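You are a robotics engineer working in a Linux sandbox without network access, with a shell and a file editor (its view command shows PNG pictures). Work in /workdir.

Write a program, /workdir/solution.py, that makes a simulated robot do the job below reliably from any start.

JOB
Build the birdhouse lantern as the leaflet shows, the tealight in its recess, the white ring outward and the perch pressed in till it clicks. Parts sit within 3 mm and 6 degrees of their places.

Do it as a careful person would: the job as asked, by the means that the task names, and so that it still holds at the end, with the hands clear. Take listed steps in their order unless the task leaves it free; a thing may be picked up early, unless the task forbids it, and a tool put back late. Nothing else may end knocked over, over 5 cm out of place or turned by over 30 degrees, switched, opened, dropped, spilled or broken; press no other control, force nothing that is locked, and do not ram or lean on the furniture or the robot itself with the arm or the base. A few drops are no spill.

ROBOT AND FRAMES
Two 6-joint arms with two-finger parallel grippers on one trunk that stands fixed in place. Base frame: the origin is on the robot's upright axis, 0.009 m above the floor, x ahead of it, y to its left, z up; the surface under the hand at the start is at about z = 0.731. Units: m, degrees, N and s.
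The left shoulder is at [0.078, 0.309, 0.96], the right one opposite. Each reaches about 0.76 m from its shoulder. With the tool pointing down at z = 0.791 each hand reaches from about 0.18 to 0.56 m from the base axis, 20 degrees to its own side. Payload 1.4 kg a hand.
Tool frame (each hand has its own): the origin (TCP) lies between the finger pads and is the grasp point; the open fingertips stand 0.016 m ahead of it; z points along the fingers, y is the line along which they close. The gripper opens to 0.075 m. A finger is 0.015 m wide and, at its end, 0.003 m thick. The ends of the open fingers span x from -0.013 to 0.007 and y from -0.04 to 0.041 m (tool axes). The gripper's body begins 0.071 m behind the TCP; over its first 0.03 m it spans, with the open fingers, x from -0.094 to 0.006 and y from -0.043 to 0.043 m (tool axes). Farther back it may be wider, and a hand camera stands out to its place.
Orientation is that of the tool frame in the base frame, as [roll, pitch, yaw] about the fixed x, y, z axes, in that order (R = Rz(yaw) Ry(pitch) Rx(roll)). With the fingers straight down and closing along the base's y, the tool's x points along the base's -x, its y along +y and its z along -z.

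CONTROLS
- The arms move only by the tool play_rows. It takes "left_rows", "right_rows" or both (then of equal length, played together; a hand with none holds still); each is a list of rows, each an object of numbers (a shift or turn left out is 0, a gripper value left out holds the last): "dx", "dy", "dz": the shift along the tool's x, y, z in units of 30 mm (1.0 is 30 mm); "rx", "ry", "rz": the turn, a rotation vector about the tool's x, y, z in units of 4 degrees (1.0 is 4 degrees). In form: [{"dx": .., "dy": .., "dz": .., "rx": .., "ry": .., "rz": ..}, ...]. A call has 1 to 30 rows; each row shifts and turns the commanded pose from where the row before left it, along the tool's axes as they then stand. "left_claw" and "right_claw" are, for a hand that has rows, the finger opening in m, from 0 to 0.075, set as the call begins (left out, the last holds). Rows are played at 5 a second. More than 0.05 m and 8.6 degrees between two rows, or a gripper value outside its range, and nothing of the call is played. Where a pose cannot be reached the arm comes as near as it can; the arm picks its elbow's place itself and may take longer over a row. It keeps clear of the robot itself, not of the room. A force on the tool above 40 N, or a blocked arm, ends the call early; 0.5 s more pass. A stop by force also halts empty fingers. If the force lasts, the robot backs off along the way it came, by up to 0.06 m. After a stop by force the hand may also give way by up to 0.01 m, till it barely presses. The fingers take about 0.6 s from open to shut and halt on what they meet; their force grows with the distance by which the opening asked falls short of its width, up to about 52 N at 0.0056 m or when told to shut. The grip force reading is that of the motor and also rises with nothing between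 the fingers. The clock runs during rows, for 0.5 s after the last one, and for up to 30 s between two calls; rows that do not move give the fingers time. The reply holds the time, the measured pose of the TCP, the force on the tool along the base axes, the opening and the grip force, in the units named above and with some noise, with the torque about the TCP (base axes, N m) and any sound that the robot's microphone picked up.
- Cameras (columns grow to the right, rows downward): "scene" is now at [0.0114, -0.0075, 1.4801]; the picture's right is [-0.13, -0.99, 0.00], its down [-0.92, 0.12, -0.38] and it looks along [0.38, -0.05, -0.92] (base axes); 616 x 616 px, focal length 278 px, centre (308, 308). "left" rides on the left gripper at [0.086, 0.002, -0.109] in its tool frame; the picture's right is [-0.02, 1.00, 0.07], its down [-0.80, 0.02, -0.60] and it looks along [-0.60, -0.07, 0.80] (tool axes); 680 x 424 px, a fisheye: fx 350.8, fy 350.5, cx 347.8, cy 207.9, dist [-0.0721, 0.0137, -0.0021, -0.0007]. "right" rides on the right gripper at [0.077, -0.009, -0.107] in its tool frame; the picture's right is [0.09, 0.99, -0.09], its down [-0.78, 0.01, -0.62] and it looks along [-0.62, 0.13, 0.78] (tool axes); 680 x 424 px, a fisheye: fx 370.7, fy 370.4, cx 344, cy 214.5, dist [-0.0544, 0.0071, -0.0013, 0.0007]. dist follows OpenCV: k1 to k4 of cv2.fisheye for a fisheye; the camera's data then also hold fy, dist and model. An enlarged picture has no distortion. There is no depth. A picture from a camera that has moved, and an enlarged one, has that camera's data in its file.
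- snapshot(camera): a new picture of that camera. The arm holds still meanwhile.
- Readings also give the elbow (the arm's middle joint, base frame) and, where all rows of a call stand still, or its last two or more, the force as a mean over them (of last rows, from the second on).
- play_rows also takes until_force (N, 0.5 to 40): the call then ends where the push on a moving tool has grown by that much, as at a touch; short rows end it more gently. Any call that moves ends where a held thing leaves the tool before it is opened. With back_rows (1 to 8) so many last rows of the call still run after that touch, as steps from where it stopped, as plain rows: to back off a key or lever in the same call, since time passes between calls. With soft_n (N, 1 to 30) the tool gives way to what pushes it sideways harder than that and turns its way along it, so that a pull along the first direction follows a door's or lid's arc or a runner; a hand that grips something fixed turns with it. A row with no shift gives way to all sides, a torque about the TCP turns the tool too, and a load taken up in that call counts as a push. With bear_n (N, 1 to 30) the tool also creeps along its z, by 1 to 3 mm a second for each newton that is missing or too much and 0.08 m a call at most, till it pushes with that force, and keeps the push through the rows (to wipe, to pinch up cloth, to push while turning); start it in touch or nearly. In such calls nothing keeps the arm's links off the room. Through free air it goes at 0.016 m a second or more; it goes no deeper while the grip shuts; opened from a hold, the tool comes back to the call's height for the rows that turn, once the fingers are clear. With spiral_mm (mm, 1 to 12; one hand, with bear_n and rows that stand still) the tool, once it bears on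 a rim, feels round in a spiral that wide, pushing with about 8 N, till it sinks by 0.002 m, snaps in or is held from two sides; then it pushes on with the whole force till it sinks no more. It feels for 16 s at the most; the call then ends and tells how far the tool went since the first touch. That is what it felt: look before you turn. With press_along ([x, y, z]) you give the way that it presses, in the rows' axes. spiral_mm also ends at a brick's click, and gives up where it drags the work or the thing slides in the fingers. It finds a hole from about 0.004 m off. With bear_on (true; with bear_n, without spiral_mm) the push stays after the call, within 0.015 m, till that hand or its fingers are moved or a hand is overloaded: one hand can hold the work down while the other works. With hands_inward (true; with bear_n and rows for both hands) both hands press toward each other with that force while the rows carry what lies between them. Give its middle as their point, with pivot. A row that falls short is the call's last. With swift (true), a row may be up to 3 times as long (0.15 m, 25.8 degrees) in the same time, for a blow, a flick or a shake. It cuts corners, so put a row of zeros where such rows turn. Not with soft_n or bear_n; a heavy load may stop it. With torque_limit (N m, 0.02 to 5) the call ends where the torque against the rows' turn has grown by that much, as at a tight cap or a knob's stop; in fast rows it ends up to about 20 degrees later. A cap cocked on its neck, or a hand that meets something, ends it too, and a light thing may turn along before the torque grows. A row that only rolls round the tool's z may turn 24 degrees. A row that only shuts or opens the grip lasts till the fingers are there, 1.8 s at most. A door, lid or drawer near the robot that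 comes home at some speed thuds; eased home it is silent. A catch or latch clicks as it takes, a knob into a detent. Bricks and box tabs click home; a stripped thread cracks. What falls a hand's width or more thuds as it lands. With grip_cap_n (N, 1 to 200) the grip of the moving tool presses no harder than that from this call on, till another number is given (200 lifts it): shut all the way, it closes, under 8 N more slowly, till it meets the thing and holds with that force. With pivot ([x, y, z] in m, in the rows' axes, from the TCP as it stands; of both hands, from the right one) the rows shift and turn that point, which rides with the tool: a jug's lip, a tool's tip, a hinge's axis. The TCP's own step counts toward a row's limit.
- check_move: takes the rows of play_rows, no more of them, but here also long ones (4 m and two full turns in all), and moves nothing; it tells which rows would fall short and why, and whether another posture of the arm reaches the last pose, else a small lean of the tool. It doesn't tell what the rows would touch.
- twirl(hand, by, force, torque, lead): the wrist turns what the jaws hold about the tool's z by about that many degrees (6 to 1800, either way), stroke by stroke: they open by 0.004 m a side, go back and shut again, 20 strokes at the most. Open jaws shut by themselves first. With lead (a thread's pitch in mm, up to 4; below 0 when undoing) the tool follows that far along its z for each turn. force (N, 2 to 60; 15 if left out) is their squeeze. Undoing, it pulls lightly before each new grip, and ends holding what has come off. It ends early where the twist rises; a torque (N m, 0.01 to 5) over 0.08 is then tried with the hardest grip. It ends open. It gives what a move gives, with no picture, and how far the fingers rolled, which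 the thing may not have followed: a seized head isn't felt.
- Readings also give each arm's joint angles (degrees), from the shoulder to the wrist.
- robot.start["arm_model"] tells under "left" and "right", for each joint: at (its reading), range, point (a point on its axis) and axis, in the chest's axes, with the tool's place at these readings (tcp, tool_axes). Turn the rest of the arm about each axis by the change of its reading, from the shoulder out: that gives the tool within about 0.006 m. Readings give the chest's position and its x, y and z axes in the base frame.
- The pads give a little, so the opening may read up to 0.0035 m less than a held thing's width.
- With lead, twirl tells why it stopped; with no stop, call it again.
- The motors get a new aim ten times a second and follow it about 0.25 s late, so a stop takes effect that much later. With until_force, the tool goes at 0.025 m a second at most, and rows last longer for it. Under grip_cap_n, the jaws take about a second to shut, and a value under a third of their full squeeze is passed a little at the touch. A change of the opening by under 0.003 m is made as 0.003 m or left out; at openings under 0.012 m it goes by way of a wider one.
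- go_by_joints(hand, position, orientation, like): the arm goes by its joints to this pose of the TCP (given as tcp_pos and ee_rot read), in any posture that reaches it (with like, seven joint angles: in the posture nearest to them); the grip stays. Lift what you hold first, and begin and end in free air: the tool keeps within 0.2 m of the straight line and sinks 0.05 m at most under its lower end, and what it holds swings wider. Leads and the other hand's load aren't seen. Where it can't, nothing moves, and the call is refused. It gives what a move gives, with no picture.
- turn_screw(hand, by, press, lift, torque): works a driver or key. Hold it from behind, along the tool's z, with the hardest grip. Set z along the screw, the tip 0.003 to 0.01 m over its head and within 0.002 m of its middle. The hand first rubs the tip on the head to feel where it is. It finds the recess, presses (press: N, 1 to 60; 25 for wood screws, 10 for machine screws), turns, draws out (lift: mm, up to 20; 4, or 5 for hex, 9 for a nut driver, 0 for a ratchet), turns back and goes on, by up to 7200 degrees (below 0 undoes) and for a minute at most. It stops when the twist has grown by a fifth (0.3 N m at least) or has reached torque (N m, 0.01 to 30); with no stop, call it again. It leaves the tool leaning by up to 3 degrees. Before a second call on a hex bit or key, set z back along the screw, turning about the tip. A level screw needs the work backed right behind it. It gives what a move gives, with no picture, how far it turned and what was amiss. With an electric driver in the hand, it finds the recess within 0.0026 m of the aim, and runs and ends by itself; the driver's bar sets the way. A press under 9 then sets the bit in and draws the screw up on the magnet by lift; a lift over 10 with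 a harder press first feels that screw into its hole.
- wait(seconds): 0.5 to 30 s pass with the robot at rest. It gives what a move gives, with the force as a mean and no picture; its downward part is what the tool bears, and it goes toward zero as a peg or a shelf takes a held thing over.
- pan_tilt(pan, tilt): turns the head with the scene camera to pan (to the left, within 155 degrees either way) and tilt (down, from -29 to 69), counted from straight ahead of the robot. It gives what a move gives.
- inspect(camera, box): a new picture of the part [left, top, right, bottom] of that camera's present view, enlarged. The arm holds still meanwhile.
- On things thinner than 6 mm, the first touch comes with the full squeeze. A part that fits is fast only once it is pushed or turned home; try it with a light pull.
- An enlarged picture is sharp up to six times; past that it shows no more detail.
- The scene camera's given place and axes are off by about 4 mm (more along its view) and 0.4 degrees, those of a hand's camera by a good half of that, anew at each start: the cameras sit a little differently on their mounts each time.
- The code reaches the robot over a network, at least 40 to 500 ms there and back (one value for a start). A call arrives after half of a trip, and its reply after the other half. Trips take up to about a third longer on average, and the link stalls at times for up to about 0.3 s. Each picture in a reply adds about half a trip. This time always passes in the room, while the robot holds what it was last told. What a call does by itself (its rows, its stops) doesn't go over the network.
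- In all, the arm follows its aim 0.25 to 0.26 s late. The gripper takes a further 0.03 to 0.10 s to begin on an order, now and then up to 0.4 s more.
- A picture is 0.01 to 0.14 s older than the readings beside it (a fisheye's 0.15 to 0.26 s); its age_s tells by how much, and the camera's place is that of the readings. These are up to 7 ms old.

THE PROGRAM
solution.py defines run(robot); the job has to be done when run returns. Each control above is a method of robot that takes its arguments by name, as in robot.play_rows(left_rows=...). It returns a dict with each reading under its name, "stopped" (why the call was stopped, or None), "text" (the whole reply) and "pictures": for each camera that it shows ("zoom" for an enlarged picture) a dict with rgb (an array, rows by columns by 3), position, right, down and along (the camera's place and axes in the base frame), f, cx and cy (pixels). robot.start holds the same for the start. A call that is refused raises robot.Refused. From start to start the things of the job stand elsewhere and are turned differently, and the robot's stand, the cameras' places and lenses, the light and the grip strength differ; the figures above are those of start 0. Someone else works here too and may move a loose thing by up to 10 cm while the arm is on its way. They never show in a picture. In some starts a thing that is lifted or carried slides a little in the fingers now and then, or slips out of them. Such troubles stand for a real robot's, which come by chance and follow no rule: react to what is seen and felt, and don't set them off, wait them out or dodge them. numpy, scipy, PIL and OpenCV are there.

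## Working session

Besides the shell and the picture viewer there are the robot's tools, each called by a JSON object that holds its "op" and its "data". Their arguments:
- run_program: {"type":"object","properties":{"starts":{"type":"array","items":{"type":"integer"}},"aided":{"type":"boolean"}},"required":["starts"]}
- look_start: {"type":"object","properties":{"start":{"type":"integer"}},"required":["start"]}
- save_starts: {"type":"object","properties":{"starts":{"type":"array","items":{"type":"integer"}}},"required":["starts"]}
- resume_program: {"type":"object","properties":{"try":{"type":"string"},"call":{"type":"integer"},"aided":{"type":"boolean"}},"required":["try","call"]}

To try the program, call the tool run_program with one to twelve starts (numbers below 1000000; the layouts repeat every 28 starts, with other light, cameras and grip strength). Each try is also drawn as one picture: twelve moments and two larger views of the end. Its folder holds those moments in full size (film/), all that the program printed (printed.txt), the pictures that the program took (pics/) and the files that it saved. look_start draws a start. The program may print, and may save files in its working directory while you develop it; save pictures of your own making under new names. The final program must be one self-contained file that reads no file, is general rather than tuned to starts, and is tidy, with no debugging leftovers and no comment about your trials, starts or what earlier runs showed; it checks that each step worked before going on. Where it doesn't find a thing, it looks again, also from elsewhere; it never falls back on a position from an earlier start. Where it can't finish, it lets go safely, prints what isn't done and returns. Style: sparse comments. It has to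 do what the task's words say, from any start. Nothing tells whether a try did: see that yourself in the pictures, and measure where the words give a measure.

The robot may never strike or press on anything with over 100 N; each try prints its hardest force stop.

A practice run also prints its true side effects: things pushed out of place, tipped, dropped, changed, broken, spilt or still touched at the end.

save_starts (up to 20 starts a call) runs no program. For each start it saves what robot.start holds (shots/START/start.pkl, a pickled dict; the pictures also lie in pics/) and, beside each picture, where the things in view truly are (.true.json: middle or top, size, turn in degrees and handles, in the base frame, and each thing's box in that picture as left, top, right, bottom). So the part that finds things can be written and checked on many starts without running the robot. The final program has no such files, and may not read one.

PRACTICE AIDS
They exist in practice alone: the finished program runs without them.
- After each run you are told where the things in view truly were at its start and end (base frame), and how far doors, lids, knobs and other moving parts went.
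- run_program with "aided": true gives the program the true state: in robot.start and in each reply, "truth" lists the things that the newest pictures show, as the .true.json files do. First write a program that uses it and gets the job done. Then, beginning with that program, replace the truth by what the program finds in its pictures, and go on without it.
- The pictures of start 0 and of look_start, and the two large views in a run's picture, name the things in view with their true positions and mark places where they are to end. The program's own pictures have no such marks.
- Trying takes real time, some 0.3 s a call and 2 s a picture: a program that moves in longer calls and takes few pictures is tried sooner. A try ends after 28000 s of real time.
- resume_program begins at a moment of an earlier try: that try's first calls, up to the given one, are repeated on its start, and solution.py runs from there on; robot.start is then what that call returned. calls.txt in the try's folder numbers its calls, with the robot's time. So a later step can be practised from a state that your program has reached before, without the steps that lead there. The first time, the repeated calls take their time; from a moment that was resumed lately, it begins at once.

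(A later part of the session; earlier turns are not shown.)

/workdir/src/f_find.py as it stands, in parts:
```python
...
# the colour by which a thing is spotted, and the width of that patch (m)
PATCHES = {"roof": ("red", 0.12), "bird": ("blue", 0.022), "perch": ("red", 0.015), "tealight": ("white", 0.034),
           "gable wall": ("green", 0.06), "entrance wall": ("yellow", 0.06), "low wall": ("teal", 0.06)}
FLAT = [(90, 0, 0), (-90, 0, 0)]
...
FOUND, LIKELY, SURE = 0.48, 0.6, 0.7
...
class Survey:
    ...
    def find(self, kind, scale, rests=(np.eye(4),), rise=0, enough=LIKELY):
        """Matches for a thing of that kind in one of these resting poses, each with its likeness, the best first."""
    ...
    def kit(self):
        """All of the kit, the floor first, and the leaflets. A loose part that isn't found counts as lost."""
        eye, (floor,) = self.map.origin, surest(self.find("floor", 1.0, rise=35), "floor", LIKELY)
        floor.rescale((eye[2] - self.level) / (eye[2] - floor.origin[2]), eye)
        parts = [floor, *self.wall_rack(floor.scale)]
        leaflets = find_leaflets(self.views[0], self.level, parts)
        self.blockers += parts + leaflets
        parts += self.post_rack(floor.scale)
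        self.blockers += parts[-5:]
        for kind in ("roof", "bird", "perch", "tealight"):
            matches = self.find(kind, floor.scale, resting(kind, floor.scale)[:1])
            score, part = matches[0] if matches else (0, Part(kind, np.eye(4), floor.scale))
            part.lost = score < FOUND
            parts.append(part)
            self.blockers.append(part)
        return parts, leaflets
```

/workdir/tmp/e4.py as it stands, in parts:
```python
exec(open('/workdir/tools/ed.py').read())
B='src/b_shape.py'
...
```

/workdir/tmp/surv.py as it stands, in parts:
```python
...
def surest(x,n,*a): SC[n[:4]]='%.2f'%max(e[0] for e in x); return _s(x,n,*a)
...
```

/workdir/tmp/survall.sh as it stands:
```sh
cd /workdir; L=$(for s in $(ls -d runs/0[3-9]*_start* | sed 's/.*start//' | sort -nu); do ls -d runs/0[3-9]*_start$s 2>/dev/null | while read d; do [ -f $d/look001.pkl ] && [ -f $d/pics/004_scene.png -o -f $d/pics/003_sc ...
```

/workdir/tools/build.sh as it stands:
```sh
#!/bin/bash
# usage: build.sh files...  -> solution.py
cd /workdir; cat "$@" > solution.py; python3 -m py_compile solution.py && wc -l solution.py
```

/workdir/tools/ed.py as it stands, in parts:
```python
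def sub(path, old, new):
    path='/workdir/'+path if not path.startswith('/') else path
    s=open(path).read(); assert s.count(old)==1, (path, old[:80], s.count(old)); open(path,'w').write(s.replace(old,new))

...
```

```bash
cd /workdir && cat src/g_site.py; cat tmp/surv.py tmp/s15.py; grep -n "floor" old/src_v7/f_find.py
```

```text
# ---------------------------------------------------------------- keeping track of the bench

SEEN, GONE = 0.42, 0.3


def leeway(part, factor=1.0):
    """How far a part may have strayed since it was last seen, as a covariance."""
    if part.held:
        return part.doubt([3, 0.4, 3, 0.9, 3.6, 0.9] if factor > 1 else [0.05] * 6, part.parent.T)
    if part.parent is None:
        swing = 0.08 / norm(part.shape.high - part.shape.low)
        return spread_of(part, np.array([1.5, 1.5, 2, *[0.6 + swing] * 3] if part.askew else [1, 1, 0, 0, 0, swing]) * factor)
    sigmas = {"post": (0.3, 0.3, 0.05, 0.25, 0.25, 2), "tealight": (0.5, 0.5, 0.1, 0.1, 0.1, 0),
              "bird": (0.3, 0.3, 0.2, 1, 1, 2), "perch": (0.3, 0.2, 0.2, 2, 1, 1), "roof": (0.6, 1, 0.4, 0.3, 0.5, 0.7)}
    return part.doubt(np.array(sigmas.get(part.kind, (0.8, 0.3, 0.1, 0.7, 0.1, 0.4))) * factor)


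class Site:
    """The robot and what it knows of the bench."""

    def __init__(self, robot):
        self.robot, self.head = robot, View.of(robot.start["pictures"]["scene"])
        self.errors = Errors(self.head.origin)
        self.arms = tuple(Arm(hand, robot, self.errors) for hand in HANDS)
        self.arms[0].other, self.arms[1].other = self.arms[::-1]
        self.level, self.scale = 0.74, 1.0
        self.parts, self.plate, self.leaflets, self.clutter = [], Part("plate", np.eye(4)), [], []
        self.first_survey, self.first_places = None, {}

    @property
    def things(self):
        return [*self.parts, *self.leaflets, self.plate]

    @property
    def standing(self):
        return [thing for thing in self.things if not thing.held]

    def all_of(self, kind):
        return [part for part in self.parts if part.kind == kind]

    def riders(self, body):
        return [part for part in self.parts if body in part.chain]

    def on_bench(self, points, margin=0.03):
        """Whether the points lie over the stretch of the bench that the kit was spread on."""
        corners = np.concatenate([part.corners for part in self.first_places.values()])
        return Delaunay((corners[:, None, :2] + ring(margin, sides=4)).reshape(-1, 2)).find_simplex(points[..., :2]) >= 0

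    def rescale(self, factor):
        eye = self.head.origin
        for part in (*self.parts, *self.leaflets, *self.first_places.values()):
            if part.held:
                part.put(shifted(part.T, (part.origin - part.parent.lens.origin) * (factor - 1)))
                part.scale *= factor
            else:
                part.rescale(factor, eye)
        self.level, self.scale = eye[2] + (self.level - eye[2]) * factor, self.scale * factor

    def enlarge(self, arm, box):
        """An enlarged picture from the arm's camera, or with no arm from the scene camera."""
        picture = self.robot.inspect(camera=arm.hand if arm else "scene", box=[int(v) for v in box])["pictures"]["zoom"]
        return arm.mounted(picture) if arm else View.of(picture)

    def picture(self, arm, points, focus=()):
        """An enlarged picture of the points, as far as they are near those of the focus."""
        lens = arm.lens if arm else self.head
        uv = np.clip(lens.project(points), 0, lens.size)
        if len(focus):
            inner = lens.project(focus)
            uv = np.clip(uv, inner.min(0) - 90, inner.max(0) + 90)
        half = np.clip(np.ptp(uv, axis=0).max() / 2 + (36 if arm else 7), lens.size[0] / 12, lens.size[1] / 2)
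        middle = np.clip((uv.min(0) + uv.max(0)) / 2, half, lens.size - half)
        return self.enlarge(arm, np.r_[middle - half, middle + half])

    def calibrate(self, arm):
        """Finds how the hand's camera truly sits, from its view of the fingers."""
        tracks = []
        for opening in (0.02, WIDE_OPEN):
            arm.grip(opening)
            view = self.picture(arm, apply(arm.T, grid([0], (-0.05, 0.05), (-0.01, 0.02))))
            view = View(np.uint8(np.sqrt(view.rgb * 255.0)), view.seat, view.f, view.centre, None, view.parent)
            tracks += [Track(view, part, [part]) for part in hand_parts(arm.opening, arm)[:2]]
        fit(tracks, {arm.mount: arm.mount.doubt([2, 2, 3, 0.25, 0.25, 0.25], arm.lens.T)}, (2, 2, 1.5, 1, 0.6, 0.3, 0.2))

    def tracks(self, view, parts):
        blockers = [*self.things, *self.arms]
        return [t for part in parts if len((t := Track(view, part, blockers)).edges)]

    def look(self, parts, arms, scene=True, unsure=(), touching=False):
        """Fits the parts and the arms' poses to new pictures. Gives each part's likeness, if it is in sight.

        The parts in unsure are searched for some millimetres around; the others show where the cameras are.
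        The poses of arms that are touching something hold only till they are next reckoned.
        """
        views = []
        for arm in [None] * scene + list(arms):
            tracks = self.tracks(arm.lens if arm else self.head, parts)
            if sum(t.extent for t in tracks) > (0.02 if arm else 0.07):
                points = [t.part.place(t.edges[:, 0]) for t in tracks]
                focus = [p for t, own in zip(tracks, points) if t.part in unsure for p in own]
                views.append(self.picture(arm, np.concatenate(points), focus))
        return self.study(views, parts, unsure, touching)

    def reckon(self):
        for arm in self.arms:
            arm.reckon()

    def study(self, views, parts, unsure, touching=False):
        for part in parts:
            if part.home is not None:
                part.seat = nudged(part.home, gap(part.home, part.seat) / 2)
        before = self.errors.expect(self.arms)
        play = block_diag(*(arm.backlash() * (touching and arm.squeezing) for arm in self.arms))
        doubts = {self.arms: before + play} | {part: leeway(part, 3 if part in unsure else 1) for part in parts}
        focus = pose(np.mean([part.middle for part in parts], 0))
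        doubts |= {view: view.doubt([0.2, 0.2, 2, 0.3, 0.3, 0], focus) for view in views if not view.parent}
        homes = {body: body.seat for body in (*self.arms, *parts, *views)}
        views = [view for view in views if self.register(view, parts, unsure, doubts, homes)]
        for part in unsure:
            self.seek(part, views, doubts[part])
            homes[part] = part.seat
        tracks = [t for view in views for t in self.tracks(view, parts)]
        after = fit(tracks, doubts, (1.2, 0.7, 0.4, 0.3), homes)[:12, :12]
        likenesses = {part: max(likeness([t]) for t in own) for part in parts
                      if (own := [t for t in tracks if t.part is part and t.extent > 0.02])}
        if not touching:
            self.errors.learn(self.arms, before, after)
            self.rescale(self.errors.take_scale())
            self.reckon()
        for part in parts:
            if part.kind in FACINGS and part.home is None and FACINGS[part.kind](part, views, [*self.things, *self.arms]):
                raise Surprise(f"the {part.kind} faces another way")
        return likenesses

    def register(self, view, parts, unsure, doubts, homes):
        """Lines a picture up with the parts that stand still in it. Tells whether it can be used."""
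        arm = view.chain[-1] if view.parent else None
        outside = [p for p in parts if arm not in p.chain and (arm or not p.held)]
        anchors = [p for p in outside if p not in unsure] or [p for p in outside if not p.askew]
        if not anchors:
            return True
        body = arm or anchors[0].chain[-1]
        doubt = body.doubt([2, 2, 0, 0, 0, 1], pose(anchors[0].middle))
        if arm:
            k = 6 * self.arms.index(arm)
            doubt = doubt + doubts[self.arms][k:k + 6, k:k + 6]
        for factor in (1, 4):
            search(view, anchors, body, doubt * factor, [*self.things, *self.arms])
            tracks = self.tracks(view, anchors)
            fit(tracks, {body: doubt * factor}, (2, 1.2, 0.7), homes)
            if likeness(tracks) > SEEN:
                return True
            body.seat = homes[body]
        return False

    def seek(self, part, views, doubt):
        """Searches each picture for the part and keeps the pose that suits them all best."""
        starts, trials = [(1, 0, part.seat), (12, 0.1, part.seat)], []
        if part.held:
            starts += [(12, 0.18, pose(Z * 0.008, turn(Y * swivel * DEG)) @ shifted(part.seat, -Z * 0.008))
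                       for swivel in (40, -40, 80, -80)]
        for (factor, handicap, home), view in [(starts[0], None), *itertools.product(starts, views)]:
            if factor > 1 and best_first(trials)[0][0] > 0.66:
                break
            part.seat = home
            if view:
                search(view, [part], part, doubt * factor, [*self.things, *self.arms], 100 if factor == 1 else 70)
            tracks = [t for v in views for t in self.tracks(v, [part])]
            fit(tracks, {part: doubt * factor}, (1.5, 0.9, 0.5), {part: home})
            trials.append((likeness(tracks) - handicap, part.seat))
            if all(track.support > 0.87 for track in tracks):
                break
        part.seat = best_first(trials)[0][1]

    def survey(self):
        """New pictures of the whole bench."""
        wide = self.head = View.of(self.robot.snapshot(camera="scene")["pictures"]["scene"])
        corners = wide.centre + grid((-0.6, -0.21, 0.18), (-0.4, -0.01)) * wide.f
        tiles = [self.enlarge(None, np.r_[corner, corner + 0.42 * wide.f]) for corner in corners]
        return Survey([wide, *tiles], self.level, [*self.leaflets, self.plate, *self.arms])

    def find_kit(self):
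        """Finds the parts, with the head turned to either side if need be."""
        pan, tilt = self.robot.start["head pan, tilt"]
        for aside in (14, -14, None):
            survey = self.first_survey = self.survey()
            try:
                self.parts, self.leaflets = survey.kit()
                break
            except Trouble:
                if aside is None:
                    raise
                self.robot.pan_tilt(pan=pan + aside, tilt=tilt)
        self.clutter, self.scale = [Clutter(survey)], self.parts[0].scale
        self.first_places = {part: part.at(part.T) for part in self.parts if not part.parent and not part.lost}

    def recheck(self):
        """Surveys the bench anew. What has gone from its place counts as lost."""
        survey, seated = self.survey(), []
        for root in [part for part in self.parts if not part.parent and not part.lost]:
            riders = [part for part in self.riders(root) if part is not root]
            if survey.follow(root, riders):
                seated += [part for part in riders if part.kind not in ("tealight", "perch")]
            elif root.kind in RESTS and survey.openness(root) > 0.5:
                root.lose()
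                continue
            survey.blockers += [root, *riders]
        for part in seated:
            probe = copy.copy(part)
            if survey.openness(probe) > 0.7 and survey.match(probe, [3, 1, 1, 3, 1, 3]) < GONE:
                survey.blockers.remove(part)
                part.lose()
        return survey

    def glance(self, arm):
        """Surveys of what the arm's camera sees to either side."""
        blockers, (width, height) = [*(thing for thing in self.things if not thing.lost), *self.arms], arm.lens.size
        views = [self.enlarge(arm, (left, 0, left + 0.9 * height, 0.9 * height)) for left in (0, width - 0.9 * height)]
        return [Survey([view], self.level, blockers) for view in views]
exec(open('/workdir/tools/dev.py').read())
ims=[]; SC={}
wrap_method(Survey,'find',None,lambda s,r,c,kind,*a,**k:SC.update({kind[:4]:'%.2f'%r[0][0]+''.join(['/%.2f'%q for q,p in r if norm(p.middle-r[0][1].middle)>.03][:1])}))
_s=surest
def surest(x,n,*a): SC[n[:4]]='%.2f'%max(e[0] for e in x); return _s(x,n,*a)
for f in sys.argv[1:]:
    t=time.time(); S,L,P,sc,s=load_survey(f); w=S.wide; ps,L=S.kit(); bad=[]
    for p in ps:
        q=min((q for q in P.values() if q.kind==p.kind),key=lambda q:norm(q.origin-p.origin)); g=gap(q.T,p.T); a=wrap(g[5]/DEG,{**SYMMETRY,'wall rack':180,'post rack':360}.get(p.kind,360))
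        if norm(g[:3])>.02 or abs(a)>8: bad.append('%s %.0f/%.0f'%(p.kind,norm(g[:3])*1000,a))
    print(s,'%.3f'%(ps[0].scale/sc),*[k[:2]+v.replace('0.','') for k,v in SC.items()],len(L),'%.0fs'%(time.time()-t),*bad,flush=True)
    pickle.dump([(l.seat,l.scale) for l in L],open(f'tmp/leaf{s%28}.pkl','wb'))
    c=Clutter(S); pickle.dump(c.__dict__,open(f'tmp/clut{s%28}.pkl','wb')); cp=np.c_[c.tree.data,np.full(len(c.tree.data),S.level+.015)]; [cv2.circle(w.rgb,tuple(map(int,u)),0,(0,255,0),-1) for u in w.project(cp).round()]
    ims.append(overlay(w,L,zoom=1)[150:400,60:560])
mont(ims,'tmp/a.png',3)
exec(open('/workdir/tools/dev.py').read())
for f in sys.argv[1:]:
    S,L,P,sc,s=load_survey(f)
    def distinct(self,found,count=8,old=Survey.distinct):
        r=old(self,found,8); sc={id(p):q for q,p in found}
        print(f,*['%.2f(%.0f,%.0f,z%.0f)%.2f'%(sc[id(p)],norm(np.cross(p.origin-P['floor'].origin,unit(p.origin-S.map.origin)))*1000,wrap(gap(P['floor'].T,p.T)[5]/DEG,180),(p.origin[2]-S.level)*1000,self.rate(p.at(p.T),[3,3,35,0,0,4])[0]) for p in r[:5]])
        return r[:1]
    S.distinct=functools.partial(distinct,S); S.find('floor',1.0,rise=35); print(sc)
6:PATCHES = {"floor": ("brown", 0.12), "roof": ("red", 0.12), "bird": ("blue", 0.022), "perch": ("red", 0.015),
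256:            if haunt.parent and haunt.chain[-1].kind == "floor":
268:        """Whether a thing is seen where it was. A rack or the floor is followed up to a hand's length."""
308:        """All of the kit, the floor first, and the leaflets. A loose part that isn't found counts as lost."""
309:        eye, (floor,) = self.map.origin, surest(self.find("floor", 1.0, rise=35), "floor")
310:        floor.rescale((eye[2] - self.level) / (eye[2] - floor.origin[2]), eye)
311:        parts = [floor, *self.wall_rack(floor.scale)]
314:        parts += self.post_rack(floor.scale)
317:            matches = self.find(kind, floor.scale, resting(kind, floor.scale)[:1])
318:            score, part = matches[0] if matches else (0, Part(kind, np.eye(4), floor.scale))
```

```bash
cd /workdir && pkill -f tmp/surv.py; sleep 1; cat tools/ed.py; python3 - <<'E'
exec(open('/workdir/tools/ed.py').read())
sub(F,'''PATCHES = {"roof": ("red", 0.12), "bird": ("blue", 0.022), "perch": ("red", 0.015), "tealight": ("white", 0.034),
           "gable wall": ("green", 0.06), "entrance wall": ("yellow", 0.06), "low wall": ("teal", 0.06)}''','''PATCHES = {"floor": ("brown", 0.12), "roof": ("red", 0.12), "bird": ("blue", 0.022), "perch": ("red", 0.015),
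           "tealight": ("white", 0.034), "gable wall": ("green", 0.06), "entrance wall": ("yellow", 0.06),
           "low wall": ("teal", 0.06)}''')
sub(F,'''surest(self.find("floor", 1.0, rise=35), "floor", LIKELY)''','''surest(self.find("floor", 1.0, rise=35, enough=0.85), "floor", SURE)''')
E
tools/build.sh src/*.py exp/hook.py; (bash tmp/survall.sh > tmp/o3 2>&1 &) ; sleep 2; echo started
```

```text
def sub(path, old, new):
    path='/workdir/'+path if not path.startswith('/') else path
    s=open(path).read(); assert s.count(old)==1, (path, old[:80], s.count(old)); open(path,'w').write(s.replace(old,new))

def cut(path,a,b,new):
    s=open('/workdir/'+path).read(); assert s.count(a)==1,(a,s.count(a)); i=s.index(a); j=s.index(b,i); open('/workdir/'+path,'w').write(s[:i]+new+s[j:])
J='src/i_job.py'; P='src/h_plan.py'; S='src/g_site.py'; F='src/f_find.py'; R='src/e_robot.py'
2718 solution.py
started
```

```bash
cd /workdir && sed -n 1,330p src/h_plan.py
```

```text
# ---------------------------------------------------------------- grasps

def around(a, b, step):
    return [a * np.cos(t) + b * np.sin(t) for t in np.arange(0, 360, step) * DEG]


def mirrored(*holds):
    return [((side * x, side * y, z), *rest) for (x, y, z), *rest in holds for side in ((1, -1) if x or y else (1,))]


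def edgewise(x, width, heights):
    return (X, -X), mirrored(*(((x, 0, z), width, 1, 12) for z in heights))


# closing axes, and for each: the point of contact, the width there, how far the fingertips pass it (mm), and a cost
GABLE_FACES = ((Y, -Y), mirrored(((0, 0, 106), 4, 10, 0), ((0, 0, 12), 4, 10, 0.5), ((16, 0, 98), 4, 9, 0.3),
                                 ((31, 0, 91), 4, 9, 0.8), ((32, 0, 60), 4, 9, 0.5), ((32, 0, 20), 4, 9, 0.7)))
HOLDS = {
    "tealight": [(around(X, Y, 15), [((0, 0, 13), 38, 5, 0), ((0, 0, 15.5), 38, 5, 0.1), ((0, 0, 18), 38, 5, 0.3)])],
    "post": [(around(X, Y, 90), [((0, 0, 70), 20, 10, 0), ((0, 0, 56), 20, 6, 0.2), ((0, 0, 38), 20, 6, 0.5),
                                 ((0, 0, 12), 20, 6, 0.5)])],
    "low wall": [((Y, -Y), mirrored(((0, 0, 70), 4, 9, 0), ((0, 0, 11), 4, 10, 0.5), ((14, 0, 72), 4, 8, 0.3),
                                    ((25, 0, 72), 4, 8, 0.8), ((26, 0, 40), 4, 8, 0.5), ((25, 0, 12), 4, 8, 0.7))),
                 edgewise(25.3, 21.8, (50, 54))],
    "gable wall": [GABLE_FACES, edgewise(29.2, 29.6, (70, 74))],
    "entrance wall": [GABLE_FACES, edgewise(28, 32, (70, 74))],
    "perch": [((Y, -Y), [((-32, 0, 0), 15, 5, 0)])],
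    "roof": [((X, -X), mirrored(((0, 0, 69), 16, 8, 0), ((0, 38, 69), 16, 8, 2.5))),
             *((unit([(0.7 * side, 0, 1), (-0.7 * side, 0, -1)]), [((66 * side, 0, 9.7), 4.6, 8, 7)]) for side in (1, -1))],
    "bird": [((Y, -Y), [((3, 0, 29), 13, 8, 0), ((11, 0, 40), 13, 7, 0.5), ((-19, 0, 29), 13, 7, 0.8)]),
             (unit([(0.4, 0, 1), (-0.4, 0, -1)]), [((-16, 0, 27), 15, 4.5, 3)]),
             (unit([(1, 0, -1.2), (-1, 0, 1.2)]), [((5.4, 0, 27.6), 22, 4.5, 2)]), ((X, -X), [((0, 0, 4), 6, 4.5, 3)])],
}
SPARE, STANDOFF, HOVER, SHOWN, LIFT, MOST_RAISE = 0.016, 0.045, 0.022, 0.1, 0.025, 0.0032
# how deep each part goes into its place (mm), and how far it may slide home by itself (m)
DEPTHS = {"tealight": 5.5, "post": 11, "perch": 7, "roof": 14, "bird": 10.4} | dict.fromkeys(WALLS, 80)
SLIDES = {"tealight": (0.0015, 0.003), "roof": (0.002,), "bird": (0.001,)} | dict.fromkeys(WALLS, (0, 0.01, 0.02, 0.03))


class Grasps:
    """The ways to hold a part: tool poses in its frame, with their points of contact, widths and costs.

    The last one is the present grasp of a part that is held. Those like the flops, which failed, are shunned.
    """

    def __init__(self, part, flops=()):
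        turns, points = zip(*((np.column_stack([np.cross(y, z), y, z]), point) for axes, points in HOLDS[part.kind]
                              for y in axes for z in [np.eye(3)[abs(y).argmin()]] for point in points))
        turns = (np.array(turns)[:, None] @ turn(np.arange(0, 360, 10)[:, None] * DEG * Y)).reshape(-1, 3, 3)
        contacts, widths, reach, costs = (np.repeat(np.array(column, float), 36, 0) for column in zip(*points))
        contacts, widths = contacts * part.scale / 1000, widths * part.scale / 1000
        T = pose(contacts + turns[..., 2] * (reach[:, None] / 1000 - FINGERTIP) + turns[..., 0] * 0.002, turns)
        openings = widths + np.where((part.kind in WALLS) & (widths > 0.01), 0.009, SPARE)
        middles, radii = hand_balls(openings)
        gaps = (part.at(np.eye(4)).distance(apply(T, middles)) - radii).min(1)
        k = np.flatnonzero(gaps > np.where(costs >= 2, 0.001, 0.003))
        k = np.r_[k, k[-1]]
        self.T, self.contacts, self.widths, self.openings, self.costs = T[k], contacts[k], widths[k], openings[k], costs[k]
        if part.held:
            self.T[-1], self.openings[-1] = inverse(part.seat), part.parent.opening + SPARE
            self.contacts[-1] = apply(self.T[-1], Z * 0.008)
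        self.shunned = np.zeros(len(k))
        for flop in flops:
            self.shunned += 1.5 * np.exp(-norm(gap(self.T, flop) / np.repeat([0.012, 25 * DEG], 3)) ** 2)

    def skewed(self, part, k, yaw, lean):
        """Tool poses and openings for grasps that turn the part about their contacts and lean it about its foot."""
        T = skewed(part.T @ pose(R=turn(X * lean)) @ self.T[k], apply(part.T, self.contacts[k]), yaw)
        return T, np.minimum(self.openings[k] + 0.057 * abs(yaw) + 2 * abs(lean) * self.contacts[k, 2], WIDE_OPEN)

    def clashes(self, first, second):
        """The cost of two hands on the part at once, for each pair of these grasps."""
        i, j = np.meshgrid(first, second, indexing="ij")
        across = inverse(self.T[first])[:, None] @ self.T[second]
        cost = np.where((across[..., 2, 2] < 0.3) & (norm(self.contacts[i] - self.contacts[j]) > 0.018), 0.0, np.inf)
        for T, own, other in ((across, i, j), (inverse(across), j, i)):
            k = np.isfinite(cost)
            middles, radii = hand_balls(self.openings[other[k]])
            points, half = apply(T[k], middles), self.openings[own[k], None, None] * Y / 2
            gaps = [part.distance(points - side * half, 0.06) for part, side in zip(hand_parts(0), (1, -1, 0))]
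            cost[k] += shortfall((np.min(gaps, 0) - radii).min(1), 0.004, 0.016)
        return cost

    def chains(self, first, last, changes, limit):
        """Promising sequences of grasps with their costs, given the costs of starting and of ending with each."""
        if not changes:
            return [((first + last).min(), [(first + last).argmin()])]
        if first.min() + last.min() >= limit:
            return []
        a, b = (cheapest(costs, 60 // changes ** 2) for costs in (first, last + self.costs))
        if changes == 1:
            stages, cost = (a, b), first[a, None] + self.clashes(a, b)
        else:
            m = np.arange(0, len(self.T) - 1, 2)
            stages, between = (a, m, b), (self.costs + self.shunned)[m]
            cost = (first[a, None] + self.clashes(a, m) + between)[..., None] + self.clashes(m, b)
        cost = cost + (last + self.costs)[b]
        order = np.argsort(cost, axis=None)[np.arange(1, 30) ** 2 // 3 % cost.size]
        return [(cost.flat[k], [stage[i] for stage, i in zip(stages, np.unravel_index(k, cost.shape))]) for k in order]


@functools.cache
def plain_grasps(kind, scale):
    return Grasps(Part(kind, np.eye(4), scale))


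def cheapest(costs, count):
    return np.argsort(costs)[:min(np.isfinite(costs).sum(), count)]


def backed(T, distance):
    """The tool drawn back from T along its fingers and upward."""
    return shifted(T, unit(Z - 1.5 * T[..., :3, 2]) * distance)


def shortfall(value, least, enough):
    """A cost that rises from 0 to 1 as the value falls from enough to least, and is endless below that."""
    return np.where(value < least, np.inf, np.clip((enough - value) / (enough - least), 0, 1) ** 2)


def posture_cost(hand, T):
    room = joint_room(hand, T)
    return 1.5 * shortfall(room, 3 * DEG, 20 * DEG) + 3 * shortfall(room, 3 * DEG, 10 * DEG)


def way_out(seat):
    return -seat.T[:3, 0] if seat.kind == "perch" else Z


def drawn_out(seat, distance):
    """The pose of a part that is this far short of its seat."""
    return shifted(seat.T, way_out(seat) * distance)


def depth_of(part):
    return DEPTHS[part.kind] * part.scale / 1000


def entry_of(seat):
    """The point where a part passes into its place."""
    return drawn_out(seat, depth_of(seat) + 0.005)[:3, 3]


def tool_for(part, seat, distance):
    """The pose of the tool that holds the part this far short of its seat."""
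    return drawn_out(seat, distance) @ inverse(part.seat)


def skewed(T, centre, angle):
    return pose(centre, turn(Z * angle)) @ shifted(T, -centre)


def swept(hand, T, shift):
    """The tool T with its fingertips shifted over the bench. It turns as the arm swings and steepens as it comes nearer."""
    tip = apply(T, Z * FINGERTIP)
    a, b = ((point - arm_base(hand)) * (1, 1, 0) for point in (tip, tip + shift))
    R = turn(np.cross(unit(a), unit(b))) @ turn(np.cross(Z, unit(a)) * 4 * (norm(a) - norm(b))[..., None])
    return pose(tip + shift, R) @ shifted(T, -tip)


def slide_way(A, B):
    """Poses of a thing that slides over the bench from A to B."""
    return nudged(A, np.linspace(0, 1, 5)[:, None] * gap(A, B) * (1, 1, 0, 0, 0, 1))


def attitudes(heading, dip, roll):
    return Rotation.from_euler("ZYZ", np.c_[heading, 90 + dip, roll], degrees=True).as_matrix()


# ---------------------------------------------------------------- plans and routes

HANDOVER_COST, RELAY_COST, DRAG_COST, SHOVE_COST, ASTRAY_COST, STUCK_COST = 3.5, 2.5, 2.5, 3, 14, 40
RELAYED = ("tealight", "perch", "roof")
# the moves from its first place that are tried for a thing: lengths (mm), steps between their directions, and turns (degrees)
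SHOVES = {"post rack": ((18, 36), 30, (9,)), "wall rack": ((18, 36, 90), 30, (10, 21, 45)),
          "floor": ((40, 80), 45, (22,)), "roof": ((50, 90, 130), 30, (25,))}
MOST_RACK_SHIFT, MOST_RACK_TURN, SLOT_PLAY = 0.044, 26 * DEG, 5.5 * DEG


@dataclasses.dataclass
class Plan:
    """How a part gets to a seat: the arm that picks it up, the grasps in turn, and where it changes hands."""

    cost: float
    part: Part
    grasps: Grasps = None
    arm: Arm = None
    holds: tuple = ()
    meetings: tuple = ()
    skew: tuple = (0, 0)
    seat: Part = None
    slide: float = 0.0
    placing: float = 0.0


class Planner:
    def __init__(self, site):
        self.site, self.flops = site, []

    def gaps(self, arm, T, opening, things):
        """The free space around each ball of the arm with its tool at T, and the balls' radii."""
        (middles, radii), (limbs, girths) = hand_balls(opening), limb_balls(arm.hand, T)
        points, radii = np.concatenate([apply(T, middles), limbs[:, 3:]], 1), np.r_[radii, girths[3:]]
        return self.distance(points, things) - radii, radii

    def distance(self, points, things):
        found = points[..., 2] - self.site.level
        for thing in (*things, *self.site.clutter):
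            found = np.minimum(found, thing.distance(points))
        return found

    def cost(self, arm, stations, opening, things):
        """The cost of each way of taking the tool through the stations: endless if out of reach or blocked."""
        cost = np.max([posture_cost(arm.hand, T) for T in stations], 0)
        crowding, opening = np.zeros(len(cost)), np.broadcast_to(opening, len(cost))
        for T in stations:
            k = np.flatnonzero(np.isfinite(cost + crowding))
            if len(k):
                gaps, radii = self.gaps(arm, T[k], opening[k], things)
                crowding[k] = np.maximum(crowding[k], 0.7 * shortfall(gaps[:, radii < 0.005].min(1), 0.0003, 0.004)
                                         + 2.5 * shortfall(gaps[:, radii > 0.005].min(1), 0.004, 0.03))
        return cost + crowding

    def floored(self, T):
        """The tool at T, raised a little if its fingertips would meet the bench."""
        height = apply(T, FINGERTIPS)[..., 2].min(-1) - self.site.level
        return shifted(T, np.clip(0.0014 - height, 0, MOST_RAISE)[..., None] * Z)

    def approach(self, T):
        """The stations of a tool that picks something up at T, or sets it down there."""
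        return [self.floored(T), backed(T, 0.02), backed(T, STANDOFF), shifted(T, Z * LIFT)]

    def skews(self, part):
        """The turns and leans that the shutting fingers may give a part, with their costs. A rack turns along."""
        most, rate = {"tealight": (0, 0), "bird": (20, 0.6), "post": (15, 0.3)}.get(part.kind, (30, 0.3))
        yaws, leans = np.arange(-most, most + 1, 5) * DEG, [0]
        if part.home is not None:
            yaws = [0]
        elif part.parent:
            turned = gap(self.site.first_places[part.parent].T, part.parent.T)[5]
            yaws = yaws[(yaws == 0) | (abs(turned + yaws) < MOST_RACK_TURN)]
            if part.kind in WALLS:
                leans += [side * SLOT_PLAY - part.T[2, 1] for side in (1, -1)]
        return sorted((abs(yaw) / DEG * rate + 8 * abs(lean), (yaw, lean)) for yaw in yaws for lean in leans)

    def picks(self, arm, part, grasps):
        """For each grasp, the cost of picking the part up with it, and the skew that brings it into reach."""
        costs, skews = np.full(len(grasps.T), np.inf), np.zeros((len(grasps.T), 2))
        if part.held:
            costs[-1] = 0 if part.parent is arm else np.inf
            return costs, skews
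        for extra, skew in self.skews(part):
            k = np.flatnonzero((costs > extra) & (extra < costs.min() + 4))
            T, openings = grasps.skewed(part, k, *skew)
            cost = extra + self.cost(arm, self.approach(T), openings, self.site.standing)
            better = cost < costs[k]
            costs[k[better]], skews[k[better]] = cost[better], skew
        return costs + grasps.costs + grasps.shunned, skews

    def places(self, arm, seats, grasps, things):
        """For each grasp, the cost of putting the part in the best of the seats, that seat, and how far it slides."""
        ways, perch = list(itertools.product(seats, SLIDES.get(seats[0].kind, (0,)))), seats[0].kind == "perch"
        costs = np.full((len(ways), len(grasps.T)), np.inf)
        for cost, (seat, slide) in zip(costs, ways):
            k = np.flatnonzero(costs.min(0) > 60 * slide + 0.3)
            T, above = (drawn_out(seat, d) @ grasps.T[k] for d in (slide, depth_of(seat) + HOVER))
            sight = unit(apply(T, arm.lens.seat[:3, 3]) - seat.origin)
            stations = [T, above, backed(T, 0.035)] + [shifted(above, Z * SHOWN)] * perch
            cost[k] = (self.cost(arm, stations, grasps.openings[k] - 0.004, things) + 60 * slide + 0.6 * (1 + T[:, 2, 2])
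                       + (1.5 * (sight @ way_out(seat) < 0.3) if perch else shortfall(norm(sight[:, :2]), -0.1, 0.35)))
        if perch and np.isfinite(costs.min()):
            way, k = np.unravel_index(costs.argmin(), costs.shape)
            costs += self.backing(arm.other, seats[0], [*things, arm.at(ways[way][0].T @ grasps.T[k])])[0]
        return costs.min(0) + grasps.shunned, [ways[k] for k in costs.argmin(0)]

    def touches(self, arm, R, points, way, things):
        """Poses that set the shut fingertips on the points in these attitudes to push that way, with their costs."""
        tips = apply(pose(R=R), FINGERTIPS)
        T = pose(points - tips[np.arange(len(R)), (tips @ way).argmax(1)], R)
        stations = [shifted(T, -way * d) for d in (0.004, HOVER)]
        return self.cost(arm, stations, 0, things) + 0.7 * shortfall(R[:, :, 2] @ way, 0.1, 1) ** 0.5, T

    def backing(self, arm, seat, things):
        """The cost and the pose of setting the shut fingers against the house right behind the perch."""
        R = attitudes(*grid(range(0, 360, 10), range(5, 81, 10), range(0, 360, 20)).T)
        costs, T = self.touches(arm, R[R[:, :, 2] @ way_out(seat) > 0.1], seat.place((0.088, 0, 0)), way_out(seat), things)
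        return costs.min(), T[costs.argmin()]

    def handover(self, giver, grasps, first, second):
        """The cost of handing the part from one grasp to the other, and the giving tool's pose for it."""
        taker, across = giver.other, inverse(grasps.T[first]) @ grasps.T[second]
        T = meeting_poses(giver.hand)
        cost = posture_cost(giver.hand, T) + posture_cost(taker.hand, T @ across)
        cost[apply(T @ across, -WRIST_TO_TCP)[:, 1] * SIDE[taker.hand] < 0.07] = np.inf
        T = T[cheapest(cost, 12)]
        cost = sum(self.cost(arm, [tool, tool @ pose(-Z * STANDOFF)], grasps.openings[k], self.site.standing)
                   for arm, tool, k in ((giver, T, first), (taker, T @ across, second)))
        return (cost.min(), T[cost.argmin()]) if len(T) else (np.inf, None)

    def relay(self, part, grasps, picks, places):
        """The plan to set the part down where it can best be taken anew, with the cost of its whole way."""
        things, rest = [t for t in self.site.things if t is not part], resting(part.kind, part.scale)[0]
        x, y, yaw = grid(np.arange(0.26, 0.57, 0.05), np.arange(-0.4, 0.41, 0.05), np.arange(0, 360, 30) * DEG).T
        spots = pose(np.c_[x, y, 0 * x + self.site.level], turn(yaw[:, None] * Z)) @ rest
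        points = apply(spots, part.shape.points[::3] * part.scale)
        free = np.min([thing.distance(points).min(1) for thing in things + self.site.clutter], 0) > 0.012
        spots = spots[free & self.site.on_bench(points).all(1)]
        middles, radii = hand_balls(grasps.openings)
        heights = (apply(rest @ grasps.T, middles)[..., 2] - radii).min(1)

        def visits(ways, drop=0.0):
            """For each spot, the cheapest of these grasps there: its cost, its arm and its number."""
            blocked, above = np.where(heights + drop < -MOST_RAISE, np.inf, 0), shifted(spots, Z * drop)
            options = [(costs[k], arm, k) for arm, costs in ways.items() for k in cheapest(costs + blocked, 5)]
            table = np.array([np.full(len(spots), np.inf)] + [
                cost + self.cost(arm, self.approach(above @ grasps.T[k])[::2], grasps.openings[k], things)
                for cost, arm, k in options])
            return table.min(0), [([None] + options)[i] for i in table.argmin(0)]

        down, choices = visits({arm: costs for arm, (costs, _) in picks.items()}, 0.006 * part.held)
        total = RELAY_COST + down + visits({arm: costs + grasps.costs for arm, (costs, _) in places.items()})[0]
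        if not np.isfinite(total).any():
            return Plan(np.inf, part)
        _, arm, k = choices[total.argmin()]
        return Plan(total.min(), part, grasps, arm, [k], (), picks[arm][1][k], part.at(spots[total.argmin()]))

    def free_place(self, arm):
        """A place on the bench where the arm can lay its load as it holds it."""
```

```bash
cd /workdir && sed -n 330,570p src/h_plan.py
```

```text
        """A place on the bench where the arm can lay its load as it holds it."""
        part, things = arm.load, self.site.standing
        options = grid(np.arange(0.26, 0.57, 0.05), np.arange(-0.4, 0.41, 0.05), range(-60, 61, 30), (50, 70, 90), (-90, 0, 90))
        T = pose(options[:, :3] * (1, 1, 0), attitudes(*options[:, 2:].T))
        points, (middles, radii) = apply(T @ part.seat, part.shape.points * part.scale), hand_balls(arm.opening + SPARE)
        rise = self.site.level - np.minimum(points[..., 2].min(1), (apply(T, middles)[..., 2] - radii).min(1) - 0.005)
        T, points = shifted(T, rise[:, None] * Z), points[:, ::3] + rise[:, None, None] * Z
        crowded = np.min([thing.distance(points).min(1) for thing in things + self.site.clutter], 0) < 0.015
        cost = 40 * points[..., 2].mean(1) + 20 * (crowded | ~self.site.on_bench(points).all(1))
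        cost += self.cost(arm, self.approach(T), arm.opening + SPARE, things)
        if not np.isfinite(cost.min()):
            raise Trouble(f"there is no place for the {part.kind}")
        return part.at(T[cost.argmin()] @ part.seat)

    def plan(self, part, grasps, picks, places):
        """The cheapest way to the seat: straight there, by way of the bench, or changing hands once or twice."""
        best = Plan(np.inf, part)
        for changes, arm in itertools.product(range(1 if part.kind in RELAYED[:2] else 3), self.site.arms):
            (first, skews), (last, ways) = picks[arm], places[arm.other if changes == 1 else arm]
            for cost, holds in grasps.chains(first + HANDOVER_COST * changes, last, changes, best.cost):
                if cost >= best.cost - 0.2:
                    break
                pairs = zip((arm, arm.other), holds, holds[1:])
                meetings = [self.handover(giver, grasps, a, b) for giver, a, b in pairs]
                cost += sum(extra for extra, _ in meetings)
                if cost < best.cost:
                    best = Plan(cost, part, grasps, arm, holds, [T for _, T in meetings], skews[holds[0]], *ways[holds[-1]])
        picking, placing = (min(costs.min() for costs, _ in ways.values()) for ways in (picks, places))
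        if part.kind in RELAYED and best.cost > picking + placing + RELAY_COST:
            best = min(best, self.relay(part, grasps, picks, places), key=lambda plan: plan.cost)
        return dataclasses.replace(best, placing=placing)

    def plans(self, parts, seat_groups):
        """A table of plans for taking each of these like parts to each group of seats."""
        grasps, arms = Grasps(parts[0], self.flops), self.site.arms
        things = [thing for thing in self.site.things if [thing] != parts]
        picks = [{arm: self.picks(arm, part, grasps) for arm in arms} for part in parts]
        places = [{arm: self.places(arm, seats, grasps, things) for arm in arms} for seats in seat_groups]
        return [[self.plan(part, grasps, pick, place) for place in places] for part, pick in zip(parts, picks)]

    def shifts(self, part):
        """The shifts by which a part can slide over the bench."""
        shifts = np.array([length * way for length in np.arange(0.03, 0.19, 0.03) for way in around(X, Y, 15)])
        points = part.place(part.shape.points)[:, None] + shifts * np.linspace(0, 1, 8)[:, None, None, None]
        others = [thing for thing in self.site.things if thing is not part] + self.site.clutter
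        gaps = np.min([thing.distance(points) for thing in others], (0, 2))
        return shifts[(gaps.min(0) >= np.minimum(gaps[0], 0.004)) & self.site.on_bench(part.middle + shifts)]

    def drag(self, part, shift):
        """The cost of sliding a part by a fingertip on its top, with the arm and its first pose.

        The tealight is swept along by its flame, with the side of the finger.
        """
        R = attitudes(*grid(range(-90, 91, 10), range(20, 81, 5), range(0, 360, 20)).T)
        points, slant = np.r_[part.middle[:2], part.place(part.shape.points)[:, 2].max()], 0
        if part.kind == "tealight":
            heading = unit(R[:, :, 2] * (1, 1, 0))
            slant = heading @ unit(shift)
            points = part.place(Z * 0.0186) + 0.007 * heading - 0.012 * unit(unit(shift) - slant[:, None] * heading)
        options, home = [], part.seat
        for arm in self.site.arms:
            costs, T = self.touches(arm, R, points, -Z, self.site.things)
            costs += 3 * shortfall(-abs(slant), -0.72, -0.3)
            if len(k := cheapest(costs, 200)):
                costs, T = costs[k], T[k]
                lenses = apply(T, arm.lens.seat[:3, 3])
                costs += 3 * np.any([leaflet.hides(part.middle + 0 * lenses, lenses) for leaflet in self.site.leaflets], 0)
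                for share in (0.3, 0.6, 1):
                    part.seat = shifted(home, share * shift)
                    costs += self.cost(arm, [shifted(swept(arm.hand, T, share * shift), Z * 0.004)], 0, self.site.things) / 4
                part.seat = home
                options.append((costs.min(), arm, T[costs.argmin()]))
        return min(options, key=lambda option: option[0], default=(np.inf, None, None))

    def burden(self, rack, kind, limit):
        """The cost of emptying a rack, parts of that kind first, as far as it is under the limit.

        A rack that is far from its first place has to go back before it is empty.
        """
        parts = sorted((part for part in self.site.parts if part.parent is rack), key=lambda part: -part.origin[0])
        step = gap(self.site.first_places[rack].T, rack.T)
        astray = abs(step[5]) > MOST_RACK_TURN or norm(step[:3]) > MOST_RACK_SHIFT
        total = astray * (ASTRAY_COST if parts[1:] else STUCK_COST)
        for part in parts:
            if astray and part.kind != kind:
                total += ASTRAY_COST / 2
            elif total < limit:
                grasps = plain_grasps(part.kind, part.scale)
                total += min(STUCK_COST, *(self.picks(arm, part, grasps)[0].min() for arm in self.site.arms))
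        return total

    def handles(self, root):
        """Plans for gripping a thing, or the posts and walls that stand in it, in groups."""
        for part, arm in itertools.product(self.site.riders(root), self.site.arms):
            if part.kind in ("post", "roof", *WALLS):
                grasps = plain_grasps(part.kind, part.scale)
                costs, skews = self.picks(arm, part, grasps)
                if len(best := cheapest(costs, 60)):
                    yield [Plan(costs[k] + 2 * (part.kind == "post"), part, grasps, arm, [k], (), skews[k]) for k in best]

    def best_handle(self, root, way, handles):
        """The plan for taking the root along the way by the best of the handles."""
        best, home = Plan(np.inf, root), root.seat
        for plans in handles:
            part, grasps, k = plans[0].part, plans[0].grasps, [plan.holds[0] for plan in plans]
            costs = np.array([plan.cost for plan in plans])
            for root.seat in way[2::2]:
                costs += self.cost(plans[0].arm, self.approach(part.T @ grasps.T[k])[::2], grasps.openings[k], self.site.things) / 2
            root.seat = home
            if costs.min() < best.cost:
                best = dataclasses.replace(plans[costs.argmin()], cost=costs.min(), seat=root.at(way[-1]))
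        return best

    def shove(self, root, burden, ignored=()):
        """The plan for gripping a thing and sliding it over the bench, if that lessens the burden enough."""
        first, home, handles = self.site.first_places.get(root, root).T, root.seat, list(self.handles(root))
        others = [thing for thing in self.site.things if thing.chain[-1] not in (root, *ignored)] + self.site.clutter
        (lengths, fan, yaws), best, choice = SHOVES[root.kind], burden(np.inf) - SHOVE_COST, None
        shifts = [0 * X] + [length / 1000 * way for length in lengths for way in around(X, Y, fan)]
        steps = [gap(home, shifted(first @ upright(0 * Z, yaw * DEG), shift))
                 for shift in shifts for yaw in np.r_[0, yaws, np.negative(yaws)]]
        for effort, step in sorted((norm(step * np.repeat([20, 2], 3)), tuple(step)) for step in steps):
            if effort > best:
                break
            way = slide_way(home, nudged(home, np.array(step)))
            gaps = np.min([thing.distance(apply(way, root.shape.points * root.scale)) for thing in others], (0, 2))
            if gaps.min() >= min(gaps[0], 0.004):
                root.seat = way[-1]
                cost, root.seat = effort + burden(best - effort), home
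                if cost < best and cost + (plan := self.best_handle(root, way, handles)).cost / 3 < best:
                    best, choice = cost + plan.cost / 3, plan
        return choice

    def escapes(self, arm, q, strays):
        """The posture q, others with the hand higher, nearer, drawn back or swung out, and so many roomy ones."""
        tool, (swing, lift) = tool_at(arm.hand, q), np.eye(6)[:2] * DEG
        inward = unit((arm_base(arm.hand) - tool[:3, 3]) * (1, 1, 0))
        poses = shifted(tool, np.array([5 * Z, 11 * Z, 16 * Z, 6 * Z + 8 * inward, 14 * (Z + inward), -8 * tool[:3, 2]]) / 100)
        postures = [q, *joints_of(arm.hand, poses[joint_room(arm.hand, poses) > 0])[0], q - 15 * lift, q - 35 * lift,
                    q + (25 * SIDE[arm.hand] - 0.3 * q[0] / DEG) * swing]
        if strays:
            steps = np.random.default_rng(0).normal(0, 16 * DEG, (400, 6))
            steps = steps[joint_room(arm.hand, tool_at(arm.hand, q + steps)) > 0]
            room = [self.clearance(arm, tool_at(arm.hand, q + share * steps)) - 0.04 * share for share in (0.15, 0.4, 0.7, 1)]
            postures += list(q + steps[cheapest(-np.min(room, 0), strays)])
        return postures

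    def ways(self, arm, start, goal):
        """Sequences of postures from start to goal, the plain and short ones first."""
        for strays in (0, 6):
            ways = [np.array([start, a, b, goal])
                    for a, b in itertools.product(self.escapes(arm, start, strays), self.escapes(arm, goal, strays))]
            ways += [np.array([start, a, (a + b) / 2 - np.eye(6)[1] * 30 * DEG, b, goal]) for _, a, b, _ in ways]
            yield from sorted(ways, key=lambda way: norm(np.diff(way, axis=0) * (1, 1, 1, 0.5, 0.5, 0.2)).sum())

    def route(self, arm, T):
        """Commanded poses that take the tool to T clear of everything."""
        trials = []
        for way in self.ways(arm, *(joints_of(arm.hand, read)[0] for read in (arm.aim, arm.setting(T)))):
            path = joint_path(arm.hand, way)
            trials.append((self.safety(arm, path, T), path))
            if trials[-1][0] > 0:
                break
        safety, path = best_first(trials)[0]
        if safety < -0.02:
            raise Trouble(f"no clear way for the {arm.hand} hand")
        return path[1:]

    def clearance(self, arm, T):
        """The free space around the arm and its load for each pose of its tool."""
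        things = [thing for thing in self.site.things if thing is not arm.load] + [arm.other]
        gaps = self.gaps(arm, T, arm.opening, things)[0].min(1)
        if arm.load:
            points = apply(T @ arm.load.seat, arm.load.shape.points * arm.load.scale)
            gaps = np.minimum(gaps, self.distance(points, things).min(1))
        return gaps

    def safety(self, arm, path, end):
        """By how much the path keeps more than the wanted distance, which is less near its ends."""
        dense = np.concatenate([nudged(path[:-1], gap(path[:-1], path[1:]) * t)[:, None] for t in (0, 0.5)], 1)
        dense = np.concatenate([dense.reshape(-1, 4, 4), path[-1:]])
        T = nudged(dense, np.linspace(gap(path[0], arm.T), gap(path[-1], end), len(dense)))
        gaps = self.clearance(arm, T)
        travelled = np.r_[0, np.cumsum(norm(gap(T[:-1], T[1:]) * np.repeat([1, 0.06], 3)))]
        first, last = np.minimum(gaps, 0.7 * gaps)[[0, -1]]
        wanted = np.minimum(first + 0.15 * travelled, last + 0.15 * (travelled[-1] - travelled))
        wanted = np.minimum(wanted - 0.003, 0.03)
        return (gaps - wanted).min() - 0.02 * (gaps < np.minimum(wanted, 0.003)).any()

    def lookout(self, arm, focus, stations):
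        """A pose out of the other arm's way from which the arm's camera sees the focus."""
        side, eye = SIDE[arm.hand], self.site.head.origin
        swing, out, up, veer, roll = grid(np.arange(0, 81, 16) * DEG * side, (0.17, 0.24, 0.32), (-0.04, 0.02, 0.09),
                                          (-0.5, 0, 0.5), np.arange(0, 360, 30) * DEG).T
        points = arm_base(arm.hand) + np.c_[out * np.cos(swing), out * np.sin(swing), up]
        z = unit(focus - points)
        y = unit(np.cross(Z, z))
        R = np.stack([np.cross(y, z), y, z], -1) @ turn(roll[:, None] * Z) @ turn(veer[:, None] * X + 0.35 * Y)
        T = np.concatenate([[arm.T], pose(points, R)])
        cost = posture_cost(arm.hand, T) + 2 * norm(T[:, :3, 3] - focus) + np.r_[-0.4, abs(veer)]
        sight = unit(apply(inverse(T), focus) - arm.lens.seat[:3, 3])
        cost += 5 * ((sight[:, 0] < -0.5) | (sight[:, 0] > -0.12) | (sight[:, 2] < 0.75))
        T, cost = T[np.isfinite(cost)], cost[np.isfinite(cost)]
        lenses = apply(T, arm.lens.seat[:3, 3])
        cost += np.any([part.hides(focus + 0 * lenses, lenses) for part in self.site.parts], 0)
        middles, radii = hand_balls(WIDE_OPEN)
        few, (limbs, girths) = (radii > 0.005) | (np.arange(len(radii)) % 5 == 0), limb_balls(arm.hand, T)
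        points, radii = np.concatenate([apply(T, middles[few]), limbs[:, 4:]], 1), np.r_[radii[few], girths[4:]]
        others = np.concatenate([apply(stations, middles[few]), limb_balls(arm.other.hand, stations)[0][:, 7:]], 1)
        cost += 4 * shortfall((KDTree(others.reshape(-1, 3)).query(points)[0] - radii).min(1), 0.06, 0.16)
        cost += 3 * shortfall((self.distance(points, self.site.things) - radii).min(1), 0.02, 0.045)
        for ray in unit(np.r_[stations[:, :3, 3], [focus]] - eye):
            cost += 0.6 * shortfall((norm(np.cross(points - eye, ray)) - radii).min(1) + 0.05, 0, 0.12)
        if not np.isfinite(cost.min()):
            raise Trouble(f"no free place for the {arm.hand} hand")
        return T[cost.argmin()]


@functools.cache
def meeting_poses(hand):
    """Tool poses at which this hand can offer a part to the other."""
    side = SIDE[hand]
    options = grid((0.32, 0.4), [0], (0.96, 1.03), np.arange(20, 140, 20) * -side, range(-20, 61, 20), range(0, 360, 30))
    T = pose(options[:, :3], attitudes(*options[:, 3:].T))
    return T[(posture_cost(hand, T) < 0.5) & (apply(T, -WRIST_TO_TCP)[:, 1] * side > 0.07)]


def joint_path(hand, postures):
    """Tool poses along straight lines between the postures, no farther apart than a row may be."""
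    path = [tool_at(hand, postures[:1])]
    for a, b in zip(postures, postures[1:]):
        poses = tool_at(hand, np.linspace(a, b, 13))
        steps = gap(poses[:-1], poses[1:]) * 12
        count = int(np.ceil(max(norm(steps[:, :3]).max() / 0.04, norm(steps[:, 3:]).max() / (7.5 * DEG)) - 1e-6))
        if count:
            path.append(tool_at(hand, np.linspace(a, b, count + 1)[1:]))
    return np.concatenate(path + [tool_at(hand, postures[-1:])])
```

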